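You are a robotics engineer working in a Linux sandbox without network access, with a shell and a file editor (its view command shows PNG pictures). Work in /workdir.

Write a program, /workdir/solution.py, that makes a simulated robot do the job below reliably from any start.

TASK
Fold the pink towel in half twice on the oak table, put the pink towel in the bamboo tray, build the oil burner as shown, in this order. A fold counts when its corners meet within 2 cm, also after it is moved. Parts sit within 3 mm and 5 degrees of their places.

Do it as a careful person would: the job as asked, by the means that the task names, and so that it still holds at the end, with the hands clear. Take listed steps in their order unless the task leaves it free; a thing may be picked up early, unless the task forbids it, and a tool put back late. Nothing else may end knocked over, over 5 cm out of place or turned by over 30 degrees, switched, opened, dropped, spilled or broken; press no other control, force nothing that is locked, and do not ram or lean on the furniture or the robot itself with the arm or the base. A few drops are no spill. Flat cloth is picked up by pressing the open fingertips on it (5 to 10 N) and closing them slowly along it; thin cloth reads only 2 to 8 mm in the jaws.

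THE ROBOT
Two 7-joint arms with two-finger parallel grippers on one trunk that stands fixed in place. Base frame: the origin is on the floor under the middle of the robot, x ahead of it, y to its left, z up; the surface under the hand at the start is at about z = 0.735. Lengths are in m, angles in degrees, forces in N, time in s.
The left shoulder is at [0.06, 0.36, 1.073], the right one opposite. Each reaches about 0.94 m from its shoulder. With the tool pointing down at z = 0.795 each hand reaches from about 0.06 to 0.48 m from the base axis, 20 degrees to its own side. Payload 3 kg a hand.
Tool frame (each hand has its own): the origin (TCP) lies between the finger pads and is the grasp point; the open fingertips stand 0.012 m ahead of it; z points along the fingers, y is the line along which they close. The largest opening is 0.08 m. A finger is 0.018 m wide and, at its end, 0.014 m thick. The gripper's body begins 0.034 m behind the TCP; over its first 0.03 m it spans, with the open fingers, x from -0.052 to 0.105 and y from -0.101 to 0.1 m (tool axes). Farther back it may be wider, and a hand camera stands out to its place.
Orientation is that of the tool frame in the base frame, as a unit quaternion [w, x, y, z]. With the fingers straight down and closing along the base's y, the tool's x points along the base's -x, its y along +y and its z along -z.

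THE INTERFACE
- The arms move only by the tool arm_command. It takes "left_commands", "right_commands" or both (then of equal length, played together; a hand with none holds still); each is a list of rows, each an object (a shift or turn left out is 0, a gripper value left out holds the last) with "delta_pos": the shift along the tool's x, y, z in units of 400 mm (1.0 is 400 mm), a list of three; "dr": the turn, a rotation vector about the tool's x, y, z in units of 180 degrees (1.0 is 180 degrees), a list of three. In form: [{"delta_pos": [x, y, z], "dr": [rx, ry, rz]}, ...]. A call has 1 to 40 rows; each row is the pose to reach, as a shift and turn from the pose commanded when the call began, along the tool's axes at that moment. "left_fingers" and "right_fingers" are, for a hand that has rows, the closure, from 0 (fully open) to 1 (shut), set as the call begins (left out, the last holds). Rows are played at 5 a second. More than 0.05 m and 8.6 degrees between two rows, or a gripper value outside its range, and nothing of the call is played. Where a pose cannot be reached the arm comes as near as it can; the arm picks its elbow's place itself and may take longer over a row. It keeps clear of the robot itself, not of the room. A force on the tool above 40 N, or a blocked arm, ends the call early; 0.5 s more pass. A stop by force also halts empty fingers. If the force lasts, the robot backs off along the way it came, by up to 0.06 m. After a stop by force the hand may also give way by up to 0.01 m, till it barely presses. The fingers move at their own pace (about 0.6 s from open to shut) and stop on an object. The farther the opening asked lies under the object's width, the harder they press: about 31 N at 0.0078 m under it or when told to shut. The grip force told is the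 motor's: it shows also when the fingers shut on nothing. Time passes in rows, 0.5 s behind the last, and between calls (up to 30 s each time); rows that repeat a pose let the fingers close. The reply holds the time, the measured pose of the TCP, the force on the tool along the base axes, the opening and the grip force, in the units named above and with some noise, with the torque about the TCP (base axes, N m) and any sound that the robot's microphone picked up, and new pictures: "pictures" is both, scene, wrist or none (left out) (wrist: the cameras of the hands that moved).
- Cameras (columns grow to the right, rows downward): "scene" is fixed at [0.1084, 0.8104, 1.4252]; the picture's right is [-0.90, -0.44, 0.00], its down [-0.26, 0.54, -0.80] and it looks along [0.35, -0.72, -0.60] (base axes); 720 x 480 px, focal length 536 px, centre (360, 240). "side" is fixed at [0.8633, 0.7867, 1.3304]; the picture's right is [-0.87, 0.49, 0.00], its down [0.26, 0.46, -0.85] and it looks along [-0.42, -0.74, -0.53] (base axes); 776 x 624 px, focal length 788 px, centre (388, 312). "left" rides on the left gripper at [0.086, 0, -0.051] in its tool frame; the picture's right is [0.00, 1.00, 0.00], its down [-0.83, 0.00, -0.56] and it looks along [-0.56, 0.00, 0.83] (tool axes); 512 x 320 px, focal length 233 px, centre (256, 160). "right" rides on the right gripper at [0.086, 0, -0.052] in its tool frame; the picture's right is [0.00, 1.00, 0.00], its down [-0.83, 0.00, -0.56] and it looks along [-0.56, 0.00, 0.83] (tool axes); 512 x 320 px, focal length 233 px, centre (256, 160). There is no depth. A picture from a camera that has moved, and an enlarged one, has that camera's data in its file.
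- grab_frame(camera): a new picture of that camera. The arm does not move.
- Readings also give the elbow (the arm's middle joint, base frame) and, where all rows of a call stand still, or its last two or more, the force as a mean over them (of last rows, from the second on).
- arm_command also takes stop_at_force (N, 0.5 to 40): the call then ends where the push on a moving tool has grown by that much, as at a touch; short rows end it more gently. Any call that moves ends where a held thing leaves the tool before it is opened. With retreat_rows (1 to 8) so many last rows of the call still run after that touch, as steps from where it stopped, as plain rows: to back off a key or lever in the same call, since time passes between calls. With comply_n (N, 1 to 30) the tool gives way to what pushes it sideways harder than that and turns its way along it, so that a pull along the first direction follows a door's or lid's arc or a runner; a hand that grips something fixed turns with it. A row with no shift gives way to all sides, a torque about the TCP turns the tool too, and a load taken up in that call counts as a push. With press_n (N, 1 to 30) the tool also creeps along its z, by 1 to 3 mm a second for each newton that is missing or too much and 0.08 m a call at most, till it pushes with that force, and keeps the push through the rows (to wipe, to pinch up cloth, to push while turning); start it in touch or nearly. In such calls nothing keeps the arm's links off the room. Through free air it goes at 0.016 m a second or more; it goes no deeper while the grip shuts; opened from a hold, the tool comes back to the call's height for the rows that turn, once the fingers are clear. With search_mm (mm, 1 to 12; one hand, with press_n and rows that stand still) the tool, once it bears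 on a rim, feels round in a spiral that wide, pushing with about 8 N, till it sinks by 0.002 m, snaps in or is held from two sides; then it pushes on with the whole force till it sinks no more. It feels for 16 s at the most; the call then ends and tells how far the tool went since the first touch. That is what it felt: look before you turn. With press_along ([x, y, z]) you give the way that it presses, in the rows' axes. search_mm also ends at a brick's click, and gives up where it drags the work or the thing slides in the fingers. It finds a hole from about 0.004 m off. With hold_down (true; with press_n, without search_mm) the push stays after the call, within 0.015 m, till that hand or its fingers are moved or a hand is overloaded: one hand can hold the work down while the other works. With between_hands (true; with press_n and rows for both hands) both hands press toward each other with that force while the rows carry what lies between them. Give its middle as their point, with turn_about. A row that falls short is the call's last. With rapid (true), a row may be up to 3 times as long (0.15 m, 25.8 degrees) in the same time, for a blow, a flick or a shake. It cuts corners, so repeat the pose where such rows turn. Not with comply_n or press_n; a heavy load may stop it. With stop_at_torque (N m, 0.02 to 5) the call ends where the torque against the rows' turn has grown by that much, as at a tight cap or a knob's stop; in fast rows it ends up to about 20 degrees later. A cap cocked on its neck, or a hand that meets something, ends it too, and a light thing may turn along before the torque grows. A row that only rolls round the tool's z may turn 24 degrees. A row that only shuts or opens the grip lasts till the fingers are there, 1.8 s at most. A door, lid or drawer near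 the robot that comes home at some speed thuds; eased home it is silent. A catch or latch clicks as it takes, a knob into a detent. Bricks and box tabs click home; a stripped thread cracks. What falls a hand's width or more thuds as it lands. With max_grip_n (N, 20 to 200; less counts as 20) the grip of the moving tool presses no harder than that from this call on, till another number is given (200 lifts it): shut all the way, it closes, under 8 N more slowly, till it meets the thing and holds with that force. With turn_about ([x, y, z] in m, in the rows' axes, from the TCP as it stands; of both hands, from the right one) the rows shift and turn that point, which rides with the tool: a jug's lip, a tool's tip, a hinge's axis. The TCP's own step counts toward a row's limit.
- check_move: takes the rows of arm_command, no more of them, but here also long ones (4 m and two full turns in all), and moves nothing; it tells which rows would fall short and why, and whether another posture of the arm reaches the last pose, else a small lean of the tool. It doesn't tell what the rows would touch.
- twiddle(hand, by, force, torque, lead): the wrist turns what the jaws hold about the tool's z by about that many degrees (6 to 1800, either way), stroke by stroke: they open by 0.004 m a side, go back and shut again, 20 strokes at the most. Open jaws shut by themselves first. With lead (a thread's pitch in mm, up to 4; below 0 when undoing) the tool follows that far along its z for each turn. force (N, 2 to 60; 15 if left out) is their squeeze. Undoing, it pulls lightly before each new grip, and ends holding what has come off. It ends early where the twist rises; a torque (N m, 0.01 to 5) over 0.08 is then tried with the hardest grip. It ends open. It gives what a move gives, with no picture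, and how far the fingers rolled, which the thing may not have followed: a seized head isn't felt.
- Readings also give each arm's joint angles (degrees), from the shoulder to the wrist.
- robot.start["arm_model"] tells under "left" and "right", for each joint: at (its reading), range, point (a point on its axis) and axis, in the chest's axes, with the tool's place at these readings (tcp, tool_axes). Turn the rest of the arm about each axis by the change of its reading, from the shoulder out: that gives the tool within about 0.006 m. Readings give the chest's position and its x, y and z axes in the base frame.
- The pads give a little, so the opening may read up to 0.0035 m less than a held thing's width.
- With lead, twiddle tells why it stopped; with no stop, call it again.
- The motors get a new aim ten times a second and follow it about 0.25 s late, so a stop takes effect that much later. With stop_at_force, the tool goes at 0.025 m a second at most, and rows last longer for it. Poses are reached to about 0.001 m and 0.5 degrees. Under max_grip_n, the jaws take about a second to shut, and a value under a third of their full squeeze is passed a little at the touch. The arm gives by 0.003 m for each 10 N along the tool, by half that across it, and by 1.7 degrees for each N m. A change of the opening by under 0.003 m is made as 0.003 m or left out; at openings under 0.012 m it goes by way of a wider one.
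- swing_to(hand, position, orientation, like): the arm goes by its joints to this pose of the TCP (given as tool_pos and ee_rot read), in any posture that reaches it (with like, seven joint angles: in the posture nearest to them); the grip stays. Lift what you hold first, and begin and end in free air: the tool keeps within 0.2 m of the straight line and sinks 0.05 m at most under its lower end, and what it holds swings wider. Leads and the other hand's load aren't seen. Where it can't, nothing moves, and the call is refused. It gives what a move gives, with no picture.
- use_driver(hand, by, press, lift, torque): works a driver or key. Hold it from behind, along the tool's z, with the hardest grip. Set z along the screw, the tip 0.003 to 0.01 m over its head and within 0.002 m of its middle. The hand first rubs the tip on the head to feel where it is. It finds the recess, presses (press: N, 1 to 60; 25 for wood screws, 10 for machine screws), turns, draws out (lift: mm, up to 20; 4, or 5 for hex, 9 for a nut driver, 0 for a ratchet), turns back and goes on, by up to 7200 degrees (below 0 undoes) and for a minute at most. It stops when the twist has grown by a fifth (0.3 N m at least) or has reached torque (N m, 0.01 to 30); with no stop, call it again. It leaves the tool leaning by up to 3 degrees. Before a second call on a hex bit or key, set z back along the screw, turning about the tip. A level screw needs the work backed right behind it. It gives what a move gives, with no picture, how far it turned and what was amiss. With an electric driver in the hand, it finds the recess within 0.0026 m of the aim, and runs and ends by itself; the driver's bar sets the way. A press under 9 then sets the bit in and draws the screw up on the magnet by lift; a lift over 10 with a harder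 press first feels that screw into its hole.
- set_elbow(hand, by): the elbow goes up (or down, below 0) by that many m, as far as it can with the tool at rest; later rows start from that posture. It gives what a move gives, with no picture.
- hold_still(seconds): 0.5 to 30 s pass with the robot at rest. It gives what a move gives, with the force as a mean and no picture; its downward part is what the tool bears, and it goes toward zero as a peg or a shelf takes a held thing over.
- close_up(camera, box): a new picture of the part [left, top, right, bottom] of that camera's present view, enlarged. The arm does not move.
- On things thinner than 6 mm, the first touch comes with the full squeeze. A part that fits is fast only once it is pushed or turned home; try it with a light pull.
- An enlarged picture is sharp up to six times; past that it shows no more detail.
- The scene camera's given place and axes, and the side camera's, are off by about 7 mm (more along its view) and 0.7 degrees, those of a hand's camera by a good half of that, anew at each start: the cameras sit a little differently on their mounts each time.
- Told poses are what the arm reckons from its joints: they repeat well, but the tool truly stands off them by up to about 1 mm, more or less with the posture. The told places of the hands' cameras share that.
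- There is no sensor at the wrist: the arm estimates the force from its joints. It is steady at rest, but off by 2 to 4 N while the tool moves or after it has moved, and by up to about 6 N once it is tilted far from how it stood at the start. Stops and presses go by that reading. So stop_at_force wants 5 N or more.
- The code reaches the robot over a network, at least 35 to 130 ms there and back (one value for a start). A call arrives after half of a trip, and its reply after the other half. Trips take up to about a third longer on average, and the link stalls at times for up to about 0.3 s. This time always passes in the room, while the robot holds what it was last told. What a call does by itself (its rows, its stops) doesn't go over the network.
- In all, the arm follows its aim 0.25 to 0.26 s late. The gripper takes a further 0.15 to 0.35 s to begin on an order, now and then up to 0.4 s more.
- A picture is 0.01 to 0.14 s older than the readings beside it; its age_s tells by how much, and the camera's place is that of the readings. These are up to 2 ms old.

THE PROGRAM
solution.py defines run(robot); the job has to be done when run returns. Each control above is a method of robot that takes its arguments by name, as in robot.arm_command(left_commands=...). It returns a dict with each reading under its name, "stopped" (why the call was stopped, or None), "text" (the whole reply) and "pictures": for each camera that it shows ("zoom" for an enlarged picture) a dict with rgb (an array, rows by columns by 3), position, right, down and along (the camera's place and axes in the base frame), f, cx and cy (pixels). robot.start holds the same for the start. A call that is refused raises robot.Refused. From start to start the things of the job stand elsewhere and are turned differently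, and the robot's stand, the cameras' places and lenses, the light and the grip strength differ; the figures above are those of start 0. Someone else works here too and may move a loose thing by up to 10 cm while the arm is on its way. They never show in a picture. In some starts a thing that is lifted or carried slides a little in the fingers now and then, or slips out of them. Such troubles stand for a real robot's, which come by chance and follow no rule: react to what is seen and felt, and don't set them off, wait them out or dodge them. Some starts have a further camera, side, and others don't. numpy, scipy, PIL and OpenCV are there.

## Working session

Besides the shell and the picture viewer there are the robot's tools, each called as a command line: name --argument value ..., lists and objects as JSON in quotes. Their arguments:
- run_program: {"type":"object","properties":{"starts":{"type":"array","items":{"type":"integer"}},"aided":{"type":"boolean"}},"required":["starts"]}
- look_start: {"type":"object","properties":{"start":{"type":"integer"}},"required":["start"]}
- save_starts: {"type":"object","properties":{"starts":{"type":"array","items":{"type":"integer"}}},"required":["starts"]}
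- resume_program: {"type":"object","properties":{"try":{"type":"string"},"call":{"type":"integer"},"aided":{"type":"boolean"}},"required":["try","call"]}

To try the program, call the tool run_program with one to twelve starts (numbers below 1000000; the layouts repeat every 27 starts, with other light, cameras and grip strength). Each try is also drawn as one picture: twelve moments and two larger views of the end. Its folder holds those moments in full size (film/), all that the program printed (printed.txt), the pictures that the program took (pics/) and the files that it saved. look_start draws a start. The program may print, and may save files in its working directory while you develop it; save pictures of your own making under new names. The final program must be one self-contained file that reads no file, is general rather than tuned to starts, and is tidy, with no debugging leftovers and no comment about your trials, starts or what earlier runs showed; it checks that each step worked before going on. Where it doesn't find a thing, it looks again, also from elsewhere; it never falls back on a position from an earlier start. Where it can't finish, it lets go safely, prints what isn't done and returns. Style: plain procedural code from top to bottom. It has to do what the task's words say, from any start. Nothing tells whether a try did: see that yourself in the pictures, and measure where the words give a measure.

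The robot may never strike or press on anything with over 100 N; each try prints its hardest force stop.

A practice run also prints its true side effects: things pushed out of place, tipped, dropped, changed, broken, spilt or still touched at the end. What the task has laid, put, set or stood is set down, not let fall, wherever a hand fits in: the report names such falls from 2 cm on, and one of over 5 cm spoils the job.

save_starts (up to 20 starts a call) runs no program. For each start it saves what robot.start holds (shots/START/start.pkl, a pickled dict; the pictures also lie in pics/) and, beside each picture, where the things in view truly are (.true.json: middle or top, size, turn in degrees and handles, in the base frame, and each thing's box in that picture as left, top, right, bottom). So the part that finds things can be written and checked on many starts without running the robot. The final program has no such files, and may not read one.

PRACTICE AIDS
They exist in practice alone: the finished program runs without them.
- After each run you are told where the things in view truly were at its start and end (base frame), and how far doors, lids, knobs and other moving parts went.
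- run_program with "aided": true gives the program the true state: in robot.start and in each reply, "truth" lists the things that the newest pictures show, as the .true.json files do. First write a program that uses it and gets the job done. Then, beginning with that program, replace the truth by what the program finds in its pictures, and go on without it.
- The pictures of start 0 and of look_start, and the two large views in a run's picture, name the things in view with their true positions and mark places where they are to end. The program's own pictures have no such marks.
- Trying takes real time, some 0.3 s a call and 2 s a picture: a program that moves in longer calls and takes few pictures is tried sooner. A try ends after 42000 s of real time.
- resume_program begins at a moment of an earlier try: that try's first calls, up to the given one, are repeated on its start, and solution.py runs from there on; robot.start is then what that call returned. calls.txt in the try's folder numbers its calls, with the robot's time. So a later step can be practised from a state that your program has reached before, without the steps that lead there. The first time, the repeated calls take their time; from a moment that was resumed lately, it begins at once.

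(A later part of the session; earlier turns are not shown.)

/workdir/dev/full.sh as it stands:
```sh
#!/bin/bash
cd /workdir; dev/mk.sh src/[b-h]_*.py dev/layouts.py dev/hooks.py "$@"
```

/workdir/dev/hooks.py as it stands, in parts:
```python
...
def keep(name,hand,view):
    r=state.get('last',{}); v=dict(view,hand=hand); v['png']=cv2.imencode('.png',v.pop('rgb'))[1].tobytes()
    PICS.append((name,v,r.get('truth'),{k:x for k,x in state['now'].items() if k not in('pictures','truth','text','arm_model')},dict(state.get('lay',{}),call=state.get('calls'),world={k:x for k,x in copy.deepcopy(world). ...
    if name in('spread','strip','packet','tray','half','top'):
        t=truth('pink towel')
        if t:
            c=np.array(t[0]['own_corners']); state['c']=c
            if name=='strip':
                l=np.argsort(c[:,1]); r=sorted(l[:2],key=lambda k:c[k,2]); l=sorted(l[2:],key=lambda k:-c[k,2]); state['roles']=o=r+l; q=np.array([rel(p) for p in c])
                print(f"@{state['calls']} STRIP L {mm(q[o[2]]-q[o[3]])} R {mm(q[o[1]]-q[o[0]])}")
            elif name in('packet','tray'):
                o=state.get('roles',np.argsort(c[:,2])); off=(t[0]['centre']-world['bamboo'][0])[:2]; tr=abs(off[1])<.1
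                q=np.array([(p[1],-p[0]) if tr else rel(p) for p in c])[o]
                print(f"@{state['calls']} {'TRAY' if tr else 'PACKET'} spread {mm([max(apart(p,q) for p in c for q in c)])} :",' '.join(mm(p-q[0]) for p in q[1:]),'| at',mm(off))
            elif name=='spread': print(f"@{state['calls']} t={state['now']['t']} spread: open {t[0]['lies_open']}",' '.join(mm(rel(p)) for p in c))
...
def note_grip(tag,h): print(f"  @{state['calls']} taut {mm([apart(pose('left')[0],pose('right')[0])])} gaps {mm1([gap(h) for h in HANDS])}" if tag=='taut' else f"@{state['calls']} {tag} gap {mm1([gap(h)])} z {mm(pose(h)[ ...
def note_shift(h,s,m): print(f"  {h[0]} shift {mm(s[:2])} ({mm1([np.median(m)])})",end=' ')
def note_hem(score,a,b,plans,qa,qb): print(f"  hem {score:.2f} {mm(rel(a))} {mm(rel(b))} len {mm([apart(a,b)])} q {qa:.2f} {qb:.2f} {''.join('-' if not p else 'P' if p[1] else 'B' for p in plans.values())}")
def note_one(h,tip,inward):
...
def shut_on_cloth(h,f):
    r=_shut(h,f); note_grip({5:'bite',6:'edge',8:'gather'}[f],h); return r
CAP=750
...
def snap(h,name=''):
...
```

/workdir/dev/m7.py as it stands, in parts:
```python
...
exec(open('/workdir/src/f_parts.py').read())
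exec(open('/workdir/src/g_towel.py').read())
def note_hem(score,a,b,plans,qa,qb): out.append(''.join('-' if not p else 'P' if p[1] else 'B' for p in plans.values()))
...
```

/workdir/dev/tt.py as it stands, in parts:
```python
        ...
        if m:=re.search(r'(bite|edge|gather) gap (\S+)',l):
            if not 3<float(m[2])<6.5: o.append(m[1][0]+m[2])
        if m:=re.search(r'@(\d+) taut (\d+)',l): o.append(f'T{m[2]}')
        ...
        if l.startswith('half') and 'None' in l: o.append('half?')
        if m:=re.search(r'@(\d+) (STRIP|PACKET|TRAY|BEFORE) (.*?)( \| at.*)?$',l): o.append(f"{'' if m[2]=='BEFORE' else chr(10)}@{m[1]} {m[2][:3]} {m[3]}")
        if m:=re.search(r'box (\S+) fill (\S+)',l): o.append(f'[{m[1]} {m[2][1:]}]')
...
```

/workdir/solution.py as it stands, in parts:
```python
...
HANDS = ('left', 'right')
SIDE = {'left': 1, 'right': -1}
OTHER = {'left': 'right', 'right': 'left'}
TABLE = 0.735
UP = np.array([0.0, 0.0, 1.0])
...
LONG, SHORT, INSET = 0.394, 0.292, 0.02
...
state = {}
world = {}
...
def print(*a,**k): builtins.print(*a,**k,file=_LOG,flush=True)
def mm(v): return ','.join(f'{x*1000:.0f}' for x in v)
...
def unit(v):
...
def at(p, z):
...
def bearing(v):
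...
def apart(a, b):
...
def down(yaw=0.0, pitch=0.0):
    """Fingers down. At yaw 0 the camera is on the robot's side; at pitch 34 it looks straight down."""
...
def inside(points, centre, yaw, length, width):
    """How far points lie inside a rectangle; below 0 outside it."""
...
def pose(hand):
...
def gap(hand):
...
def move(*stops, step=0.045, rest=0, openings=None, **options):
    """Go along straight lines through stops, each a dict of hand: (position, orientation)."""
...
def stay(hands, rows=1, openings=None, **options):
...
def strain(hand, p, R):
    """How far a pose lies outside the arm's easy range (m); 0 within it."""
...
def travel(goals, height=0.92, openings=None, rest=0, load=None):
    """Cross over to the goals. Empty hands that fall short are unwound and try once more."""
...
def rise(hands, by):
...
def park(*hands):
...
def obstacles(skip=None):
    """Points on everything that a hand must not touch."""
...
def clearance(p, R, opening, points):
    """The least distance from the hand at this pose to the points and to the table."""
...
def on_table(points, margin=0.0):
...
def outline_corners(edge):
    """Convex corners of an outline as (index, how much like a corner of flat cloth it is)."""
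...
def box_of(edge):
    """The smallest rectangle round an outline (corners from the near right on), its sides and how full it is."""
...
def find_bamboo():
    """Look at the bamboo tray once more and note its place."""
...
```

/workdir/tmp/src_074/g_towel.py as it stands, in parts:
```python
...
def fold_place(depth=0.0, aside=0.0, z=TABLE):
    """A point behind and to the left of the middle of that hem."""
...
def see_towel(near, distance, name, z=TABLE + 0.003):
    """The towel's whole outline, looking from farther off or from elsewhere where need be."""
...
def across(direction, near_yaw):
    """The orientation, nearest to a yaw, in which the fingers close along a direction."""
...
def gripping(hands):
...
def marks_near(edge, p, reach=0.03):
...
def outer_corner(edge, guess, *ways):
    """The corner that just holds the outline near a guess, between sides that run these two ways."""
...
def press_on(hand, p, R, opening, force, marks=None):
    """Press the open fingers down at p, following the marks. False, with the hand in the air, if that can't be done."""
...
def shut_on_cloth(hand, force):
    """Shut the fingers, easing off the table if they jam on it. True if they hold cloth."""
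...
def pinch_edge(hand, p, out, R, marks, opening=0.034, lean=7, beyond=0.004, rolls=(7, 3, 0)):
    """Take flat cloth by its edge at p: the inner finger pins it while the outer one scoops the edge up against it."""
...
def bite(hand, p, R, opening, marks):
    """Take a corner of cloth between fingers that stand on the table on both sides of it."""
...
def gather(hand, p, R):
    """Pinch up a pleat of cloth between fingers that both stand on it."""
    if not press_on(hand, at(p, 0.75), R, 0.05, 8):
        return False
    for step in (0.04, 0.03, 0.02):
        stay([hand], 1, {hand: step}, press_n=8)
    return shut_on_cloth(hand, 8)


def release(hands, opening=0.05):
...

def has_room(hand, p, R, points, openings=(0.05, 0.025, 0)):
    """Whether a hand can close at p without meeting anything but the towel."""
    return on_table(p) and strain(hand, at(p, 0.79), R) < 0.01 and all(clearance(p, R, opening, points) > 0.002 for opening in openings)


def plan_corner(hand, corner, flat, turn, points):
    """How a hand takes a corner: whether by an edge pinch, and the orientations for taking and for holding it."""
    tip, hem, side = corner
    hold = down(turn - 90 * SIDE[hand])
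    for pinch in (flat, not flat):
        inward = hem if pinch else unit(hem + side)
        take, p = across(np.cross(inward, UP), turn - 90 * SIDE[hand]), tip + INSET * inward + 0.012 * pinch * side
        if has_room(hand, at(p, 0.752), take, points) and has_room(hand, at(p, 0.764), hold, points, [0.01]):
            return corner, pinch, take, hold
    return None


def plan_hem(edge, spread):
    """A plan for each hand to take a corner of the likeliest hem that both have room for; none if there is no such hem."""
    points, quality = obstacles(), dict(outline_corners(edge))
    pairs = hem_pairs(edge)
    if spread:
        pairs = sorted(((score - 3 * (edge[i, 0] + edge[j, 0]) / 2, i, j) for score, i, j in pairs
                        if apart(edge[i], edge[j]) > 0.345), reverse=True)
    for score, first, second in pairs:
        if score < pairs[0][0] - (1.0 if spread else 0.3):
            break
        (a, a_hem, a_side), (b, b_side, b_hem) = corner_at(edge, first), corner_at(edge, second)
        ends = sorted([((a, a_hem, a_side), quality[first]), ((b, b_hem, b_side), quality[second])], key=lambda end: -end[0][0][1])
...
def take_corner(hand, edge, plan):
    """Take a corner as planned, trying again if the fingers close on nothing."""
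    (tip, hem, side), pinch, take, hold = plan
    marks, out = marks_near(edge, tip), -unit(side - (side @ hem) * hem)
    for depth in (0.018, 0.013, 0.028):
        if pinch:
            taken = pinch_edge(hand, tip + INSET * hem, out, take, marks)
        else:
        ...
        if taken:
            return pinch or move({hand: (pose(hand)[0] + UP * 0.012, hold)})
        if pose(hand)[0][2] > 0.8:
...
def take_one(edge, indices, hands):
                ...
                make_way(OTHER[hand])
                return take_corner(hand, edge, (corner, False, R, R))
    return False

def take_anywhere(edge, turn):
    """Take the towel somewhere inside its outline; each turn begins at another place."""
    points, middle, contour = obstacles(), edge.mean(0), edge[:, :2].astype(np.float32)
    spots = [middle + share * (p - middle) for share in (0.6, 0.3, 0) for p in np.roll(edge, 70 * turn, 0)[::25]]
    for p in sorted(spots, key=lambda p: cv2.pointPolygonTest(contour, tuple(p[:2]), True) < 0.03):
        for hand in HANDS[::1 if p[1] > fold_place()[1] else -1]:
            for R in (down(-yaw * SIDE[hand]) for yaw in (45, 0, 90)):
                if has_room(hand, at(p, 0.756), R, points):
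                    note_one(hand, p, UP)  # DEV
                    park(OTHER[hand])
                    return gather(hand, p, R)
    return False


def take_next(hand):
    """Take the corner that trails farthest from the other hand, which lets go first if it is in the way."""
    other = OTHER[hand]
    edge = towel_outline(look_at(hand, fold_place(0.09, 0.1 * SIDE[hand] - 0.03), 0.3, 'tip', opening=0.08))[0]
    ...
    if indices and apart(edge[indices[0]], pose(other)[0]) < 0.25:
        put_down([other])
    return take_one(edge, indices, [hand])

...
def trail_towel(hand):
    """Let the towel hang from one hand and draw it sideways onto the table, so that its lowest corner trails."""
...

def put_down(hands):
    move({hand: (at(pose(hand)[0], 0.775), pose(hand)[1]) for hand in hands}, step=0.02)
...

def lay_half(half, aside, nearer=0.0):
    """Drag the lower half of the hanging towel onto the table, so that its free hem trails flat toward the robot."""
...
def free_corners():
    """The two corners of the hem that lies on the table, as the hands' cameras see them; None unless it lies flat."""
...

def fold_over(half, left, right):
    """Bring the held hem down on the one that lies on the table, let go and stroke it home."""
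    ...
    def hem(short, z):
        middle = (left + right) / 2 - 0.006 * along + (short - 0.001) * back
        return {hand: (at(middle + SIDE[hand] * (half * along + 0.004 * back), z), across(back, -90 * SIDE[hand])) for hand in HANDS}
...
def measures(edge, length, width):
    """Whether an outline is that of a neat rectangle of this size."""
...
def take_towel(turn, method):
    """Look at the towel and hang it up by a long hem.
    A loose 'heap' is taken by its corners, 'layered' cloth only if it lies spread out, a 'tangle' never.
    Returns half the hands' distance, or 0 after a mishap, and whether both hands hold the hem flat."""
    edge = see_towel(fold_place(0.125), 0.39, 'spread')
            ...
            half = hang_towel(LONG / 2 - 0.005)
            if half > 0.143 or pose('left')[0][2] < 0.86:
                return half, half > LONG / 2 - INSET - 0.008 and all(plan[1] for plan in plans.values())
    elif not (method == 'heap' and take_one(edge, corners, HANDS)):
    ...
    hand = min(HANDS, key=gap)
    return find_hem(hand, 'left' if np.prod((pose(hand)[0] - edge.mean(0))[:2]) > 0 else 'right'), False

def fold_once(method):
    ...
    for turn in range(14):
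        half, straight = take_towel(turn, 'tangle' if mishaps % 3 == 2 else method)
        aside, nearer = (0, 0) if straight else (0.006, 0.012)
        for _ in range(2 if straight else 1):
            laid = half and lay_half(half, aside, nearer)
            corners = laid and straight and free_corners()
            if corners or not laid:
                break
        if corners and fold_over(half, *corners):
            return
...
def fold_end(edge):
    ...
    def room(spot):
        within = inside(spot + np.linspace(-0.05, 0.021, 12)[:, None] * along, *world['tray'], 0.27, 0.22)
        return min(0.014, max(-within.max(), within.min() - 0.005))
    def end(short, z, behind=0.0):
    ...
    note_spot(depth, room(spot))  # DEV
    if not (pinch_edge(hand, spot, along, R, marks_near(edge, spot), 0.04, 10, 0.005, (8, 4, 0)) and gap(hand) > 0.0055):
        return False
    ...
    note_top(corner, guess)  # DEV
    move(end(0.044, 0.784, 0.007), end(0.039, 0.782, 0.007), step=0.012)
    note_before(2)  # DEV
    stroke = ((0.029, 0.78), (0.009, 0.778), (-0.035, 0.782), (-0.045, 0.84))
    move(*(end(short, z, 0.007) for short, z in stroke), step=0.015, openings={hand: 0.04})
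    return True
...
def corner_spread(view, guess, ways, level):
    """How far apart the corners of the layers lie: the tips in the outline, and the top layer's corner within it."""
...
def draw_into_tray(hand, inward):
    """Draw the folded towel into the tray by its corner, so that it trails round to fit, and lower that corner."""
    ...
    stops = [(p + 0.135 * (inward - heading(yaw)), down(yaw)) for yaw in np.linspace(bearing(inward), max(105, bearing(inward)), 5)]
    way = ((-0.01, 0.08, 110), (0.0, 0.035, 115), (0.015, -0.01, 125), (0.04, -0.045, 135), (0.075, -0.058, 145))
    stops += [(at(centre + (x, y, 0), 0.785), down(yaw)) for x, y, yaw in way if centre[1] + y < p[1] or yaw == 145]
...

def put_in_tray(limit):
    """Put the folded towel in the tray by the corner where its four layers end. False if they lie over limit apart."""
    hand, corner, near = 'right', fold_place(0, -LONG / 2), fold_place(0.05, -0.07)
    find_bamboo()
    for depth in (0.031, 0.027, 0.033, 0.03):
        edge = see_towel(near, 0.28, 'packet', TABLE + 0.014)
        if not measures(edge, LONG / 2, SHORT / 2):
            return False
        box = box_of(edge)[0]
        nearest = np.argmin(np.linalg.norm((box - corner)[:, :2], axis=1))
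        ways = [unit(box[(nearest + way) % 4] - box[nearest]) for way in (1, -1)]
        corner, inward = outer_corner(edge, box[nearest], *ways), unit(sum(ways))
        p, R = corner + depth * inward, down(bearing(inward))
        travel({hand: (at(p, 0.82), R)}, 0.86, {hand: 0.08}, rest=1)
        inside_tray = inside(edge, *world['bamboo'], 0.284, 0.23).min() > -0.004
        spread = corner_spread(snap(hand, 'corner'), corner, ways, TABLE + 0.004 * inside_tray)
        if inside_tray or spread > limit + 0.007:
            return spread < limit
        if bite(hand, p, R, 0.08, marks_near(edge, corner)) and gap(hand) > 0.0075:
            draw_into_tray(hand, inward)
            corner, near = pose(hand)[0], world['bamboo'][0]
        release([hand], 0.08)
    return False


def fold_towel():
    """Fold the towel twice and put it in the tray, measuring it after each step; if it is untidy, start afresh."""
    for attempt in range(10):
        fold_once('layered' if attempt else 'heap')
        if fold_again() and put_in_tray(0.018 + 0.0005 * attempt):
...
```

```bash
cd /workdir && python3 - <<'E'
s=open('src/g_towel.py').read()
def rep(a,b):
    global s
    assert s.count(a)==1,(s.count(a),a)
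    s=s.replace(a,b)
a=s.index('def plan_corner'); b=s.index('def plan_hem')
s=s[:a]+'''def plan_corner(hand, corner, flat, turn, points):
    """How a hand takes a corner: the inset of an edge pinch (0 for a bite) and the orientations for taking and holding it."""
    tip, hem, side = corner
    hold = down(turn - 90 * SIDE[hand])
    for inset in (INSET, 0.03, 0.04, 0) if flat else (0, INSET, 0.03):
        inward = hem if inset else unit(hem + side)
        take = across(np.cross(inward, UP), turn - 90 * SIDE[hand])
        p, opening = (tip + inset * hem + 0.013 * side, 0.04) if inset else (tip + INSET * inward, 0.05)
        if has_room(hand, at(p, 0.752), take, points, opening) and has_room(hand, at(p, 0.764), hold, points, 0.01):
            return corner, inset, take, hold
    return None


'''+s[b:]
rep('''def has_room(hand, p, R, points, openings=(0.05, 0.025, 0)):
    """Whether a hand can close at p without meeting anything but the towel."""
    return on_table(p) and strain(hand, at(p, 0.79), R) < 0.01 and all(clearance(p, R, opening, points) > 0.002 for opening in openings)
''','''def has_room(hand, p, R, points, opening=0.05):
    """Whether a hand can close at p without meeting anything but the towel."""
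    return (on_table(p) and strain(hand, at(p, 0.79), R) < 0.01
            and all(clearance(p, R, opening * share, points) > 0.002 for share in (1, 0.5, 0)))
''')
rep('''    (tip, hem, side), pinch, take, hold = plan
''','''    (tip, hem, side), inset, take, hold = plan
''')
rep('''        if pinch:
            taken = pinch_edge(hand, tip + INSET * hem, out, take, marks)''','''        if inset:
            taken = pinch_edge(hand, tip + inset * hem, out, take, marks)''')
rep("return pinch or move(","return inset or move(")
rep("(corner, False, R, R)","(corner, 0, R, R)")
a=s.index('def take_anywhere'); b=s.index('def take_next')
s=s[:a]+'''def take_anywhere(edge, turn):
    """Take the towel's top layer, near a corner of its outline if there is room; each turn begins at another one."""
    points, middle, contour = obstacles(), edge.mean(0), edge[:, :2].astype(np.float32)
    tips = sorted((edge[index] for index, _ in outline_corners(edge)), key=lambda p: p[1])
    spots = [p + 0.05 * unit(middle - p) for p in np.roll(tips, -turn, 0)]
    spots += [middle + share * (p - middle) for share in (0.6, 0.3, 0) for p in np.roll(edge, 70 * turn, 0)[::25]]
    for p in sorted(spots, key=lambda p: cv2.pointPolygonTest(contour, tuple(p[:2]), True) < 0.025):
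        for hand in HANDS[::1 if p[1] > fold_place()[1] else -1]:
            for R in (down(-yaw * SIDE[hand]) for yaw in (45, 0, 90)):
                if has_room(hand, at(p, 0.756), R, points):
                    note_one(hand, p, UP)  # DEV
                    park(OTHER[hand])
                    return gather(hand, p, R)
    return False


'''+s[b:]
rep('''    if not press_on(hand, at(p, 0.75), R, 0.05, 8):
        return False
    for step in (0.04, 0.03, 0.02):
        stay([hand], 1, {hand: step}, press_n=8)
    return shut_on_cloth(hand, 8)''','''    if not press_on(hand, at(p, 0.75), R, 0.04, 5):
        return False
    for step in (0.03, 0.02):
        stay([hand], 1, {hand: step}, press_n=5)
    return shut_on_cloth(hand, 5)''')
rep('''        put_down([other])
    return take_one''','''        put_down(other, -0.03 + 0.2 * SIDE[other])
    return take_one''')
a=s.index('def put_down'); b=s.index('def lay_half')
s=s[:a]+'''def put_down(hand, aside):
    """Lay the end of the trailing towel down on the folding place."""
    move({hand: (fold_place(0.14, aside, 0.785), pose(hand)[1])}, step=0.02)
    release([hand])


def put_back():
    """Lay down on the table what the hands still hold."""
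    holding = [hand for hand in HANDS if gripping([hand])]
    if holding and pose(holding[0])[0][2] > 0.86:
        holding = holding[:1]
        trail_towel(holding[0])
    if len(holding) == 1 and pose(holding[0])[0][2] > 0.84:
        put_down(holding[0], 0.05 * SIDE[holding[0]])
    elif holding:
        move({hand: (at(pose(hand)[0], 0.775), pose(hand)[1]) for hand in holding}, step=0.02)
    release([hand for hand in HANDS if gap(hand) < 0.02])


'''+s[b:]
rep("def fold_over(half, left, right):","def fold_over(half, aside, left, right):")
rep("(left + right) / 2 - 0.006 * along + (short - 0.001) * back","(left + right) / 2 + (aside - 0.011) * along + (short - 0.001) * back")
rep('''    Returns half the hands' distance, or 0 after a mishap, and whether both hands hold the hem flat."""''','''    Returns half the hands' distance, or 0 after a mishap, and their insets if both hold the hem flat."""''')
rep('''            if half > 0.143 or pose('left')[0][2] < 0.86:
                return half, half > LONG / 2 - INSET - 0.008 and all(plan[1] for plan in plans.values())''','''            insets = [plans[hand][1] for hand in HANDS]
            if half > 0.143 or pose('left')[0][2] < 0.86:
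                return half, insets if all(insets) and 2 * half + sum(insets) > LONG - 0.016 else None''')
rep("> 0 else 'right'), False","> 0 else 'right'), None")
rep('''        half, straight = take_towel(turn, 'tangle' if mishaps % 3 == 2 else method)
        aside, nearer = (0, 0) if straight else (0.006, 0.012)
        for _ in range(2 if straight else 1):
            laid = half and lay_half(half, aside, nearer)
            corners = laid and straight and free_corners()''','''        half, insets = take_towel(turn, 'tangle' if mishaps % 3 == 2 else method)
        aside, nearer = ((insets[1] - insets[0]) / 2, 0) if insets else (0.004, 0.012)
        for _ in range(2 if insets else 1):
            laid = half and lay_half(half, aside, nearer)
            corners = laid and insets and free_corners()''')
rep("fold_over(half, *corners)","fold_over(half, aside, *corners)")
rep("np.linspace(-0.05, 0.021, 12)","np.linspace(-0.06, 0.021, 12)")
rep("marks_near(edge, spot), 0.04, 10, 0.005","marks_near(edge, spot), OP2, 10, 0.005")
rep("move(end(0.044, 0.784, 0.007), end(0.039, 0.782, 0.007), step=0.012)","move(end(0.003 + OP2, 0.784, 0.006), end(OP2 - 0.002, 0.782, 0.006), step=0.012)")
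rep("stroke = ((0.029, 0.78), (0.009, 0.778)","stroke = ((OP2 - 0.012, 0.78), (OP2 - 0.032, 0.778)")
rep("end(short, z, 0.007) for","end(short, z, 0.006) for")
rep("way = ((-0.01, 0.08, 110), (0.0, 0.035, 115), (0.015, -0.01, 125), (0.04, -0.045, 135), (0.075, -0.058, 145))",
    "way = ((-0.015, 0.08, 110), (-0.01, 0.03, 115), (0.003, -0.018, 125), (0.028, -0.05, 135), (0.078, -0.055, 145))")
a=s.index('def put_in_tray'); b=s.index('def fold_towel')
s=s[:a]+'''def put_in_tray(limit):
    """Put the folded towel in the tray by the corner where its four layers end. False if they lie over limit apart.

    Gripping that corner from both sides and letting it go also pats the layers together."""
    hand, corner, near = 'right', fold_place(0, -LONG / 2), fold_place(0.05, -0.07)
    find_bamboo()
    for depth in (0.031, 0.027, 0.033, 0.03, 0.028, 0.031, 0.029):
        edge = see_towel(near, 0.3, 'packet', TABLE + 0.014)
        if not measures(edge, LONG / 2, SHORT / 2):
            return False
        box = box_of(edge)[0]
        nearest = np.argmin(np.linalg.norm((box - corner)[:, :2], axis=1))
        ways = [unit(box[(nearest + way) % 4] - box[nearest]) for way in (1, -1)]
        corner, inward = outer_corner(edge, box[nearest], *ways), unit(sum(ways))
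        p, R = corner + depth * inward, down(bearing(inward))
        travel({hand: (at(p, 0.82), R)}, 0.86, {hand: 0.08}, rest=1)
        in_tray = inside(edge, *world['bamboo'], 0.284, 0.23).min() > -0.004
        spread = corner_spread(snap(hand, 'corner'), corner, ways, TABLE + 0.004 * in_tray)
        if in_tray and experiment(hand, corner, inward, R): continue  # DEV
        if in_tray and spread < limit or spread > 0.035:
            return spread < limit
        if bite(hand, p, R, 0.08, marks_near(edge, corner)) and gap(hand) > 0.0075 and not in_tray:
            draw_into_tray(hand, inward)
            corner, near = pose(hand)[0], world['bamboo'][0]
        release([hand], 0.08)
    return False


'''+s[b:]
open('src/g_towel.py','w').write(s)
h=open('dev/hooks.py').read()
h=h.replace("""note_grip({5:'bite',6:'edge',8:'gather'}[f],h)""","""note_grip({'bite':'bite','pinch_edge':'edge','gather':'gather'}[__import__('sys')._getframe(1).f_code.co_name],h)""")
h=h.replace("'P' if p[1] else 'B'","'B' if not p[1] else 'P' if p[1]<.025 else 'Q'")
h=h.replace("CAP=750","CAP=1100\nOP2=.05\ndef experiment(*a): return False")
h=h.replace("""{mm([max(apart(p,q) for p in c for q in c)])} :",' '.join(mm(p-q[0]) for p in q[1:]),""","""{mm([max(apart(p,q) for p in c for q in c)])} z{mm([np.ptp(c[:,2])])}:",' '.join(mm(p-q[0]) for p in q[1:]),""")
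open('dev/hooks.py','w').write(h)
t=open('dev/tt.py').read()
t=t.replace("if not 3<float(m[2])<6.5: o.append","if not 2.5<float(m[2])<6.5 or m[1]=='gather': o.append")
t=t.replace("        if m:=re.search(r'MISS (\\S+)',l): o.append('m'+m[1])","        if (m:=re.search(r'MISS (\\S+)',l)) and float(m[1])>2: o.append('m'+m[1])\n        if l.startswith('ACT'): o.append(l[4:])")
t=t.replace("{m[2][:3]} {m[3]}\")","{m[2][:3]} {m[3].replace('spread ','')}\")")
open('dev/tt.py','w').write(t)
E
cat > dev/n1.py <<'E'
def smooth(hand,corner,inward,R):
    p=corner+.045*inward
    move({hand:(at(p,.8),R)},openings={hand:.004},rest=3)
    move({hand:(at(p,.764),R)},step=.008)
    move({hand:(at(p-.01*inward,.763),R)},openings={hand:.08},rest=3)
    rise([hand],.06)
def experiment(hand,corner,inward,R):
    k=state['k']=state.get('k',0)+1
    if k==(1 if state['lay']['n']%4<2 else 2): print('ACT smooth'); smooth(hand,corner,inward,R); return True
    if k>3: raise Again()
class Again(Exception): pass
_put=put_in_tray
def put_in_tray(limit):
    state['k']=0
    try: _put(0)
    except Again: pass
    return False
_fe=fold_end
def fold_end(e):
    global OP2
    OP2=.05 if state['lay']['n']%3 else .04
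    print('ACT op',OP2); return _fe(e)
E
dev/full.sh dev/n1.py && python3 -c "import ast;ast.parse(open('solution.py').read())"; cat dev/mk.sh
```

```text
#!/bin/bash
cd /workdir; cat src/a_head.py dev/devlib.py "$@" > solution.py; python3 -c "import ast;ast.parse(open('/workdir/solution.py').read())"
```

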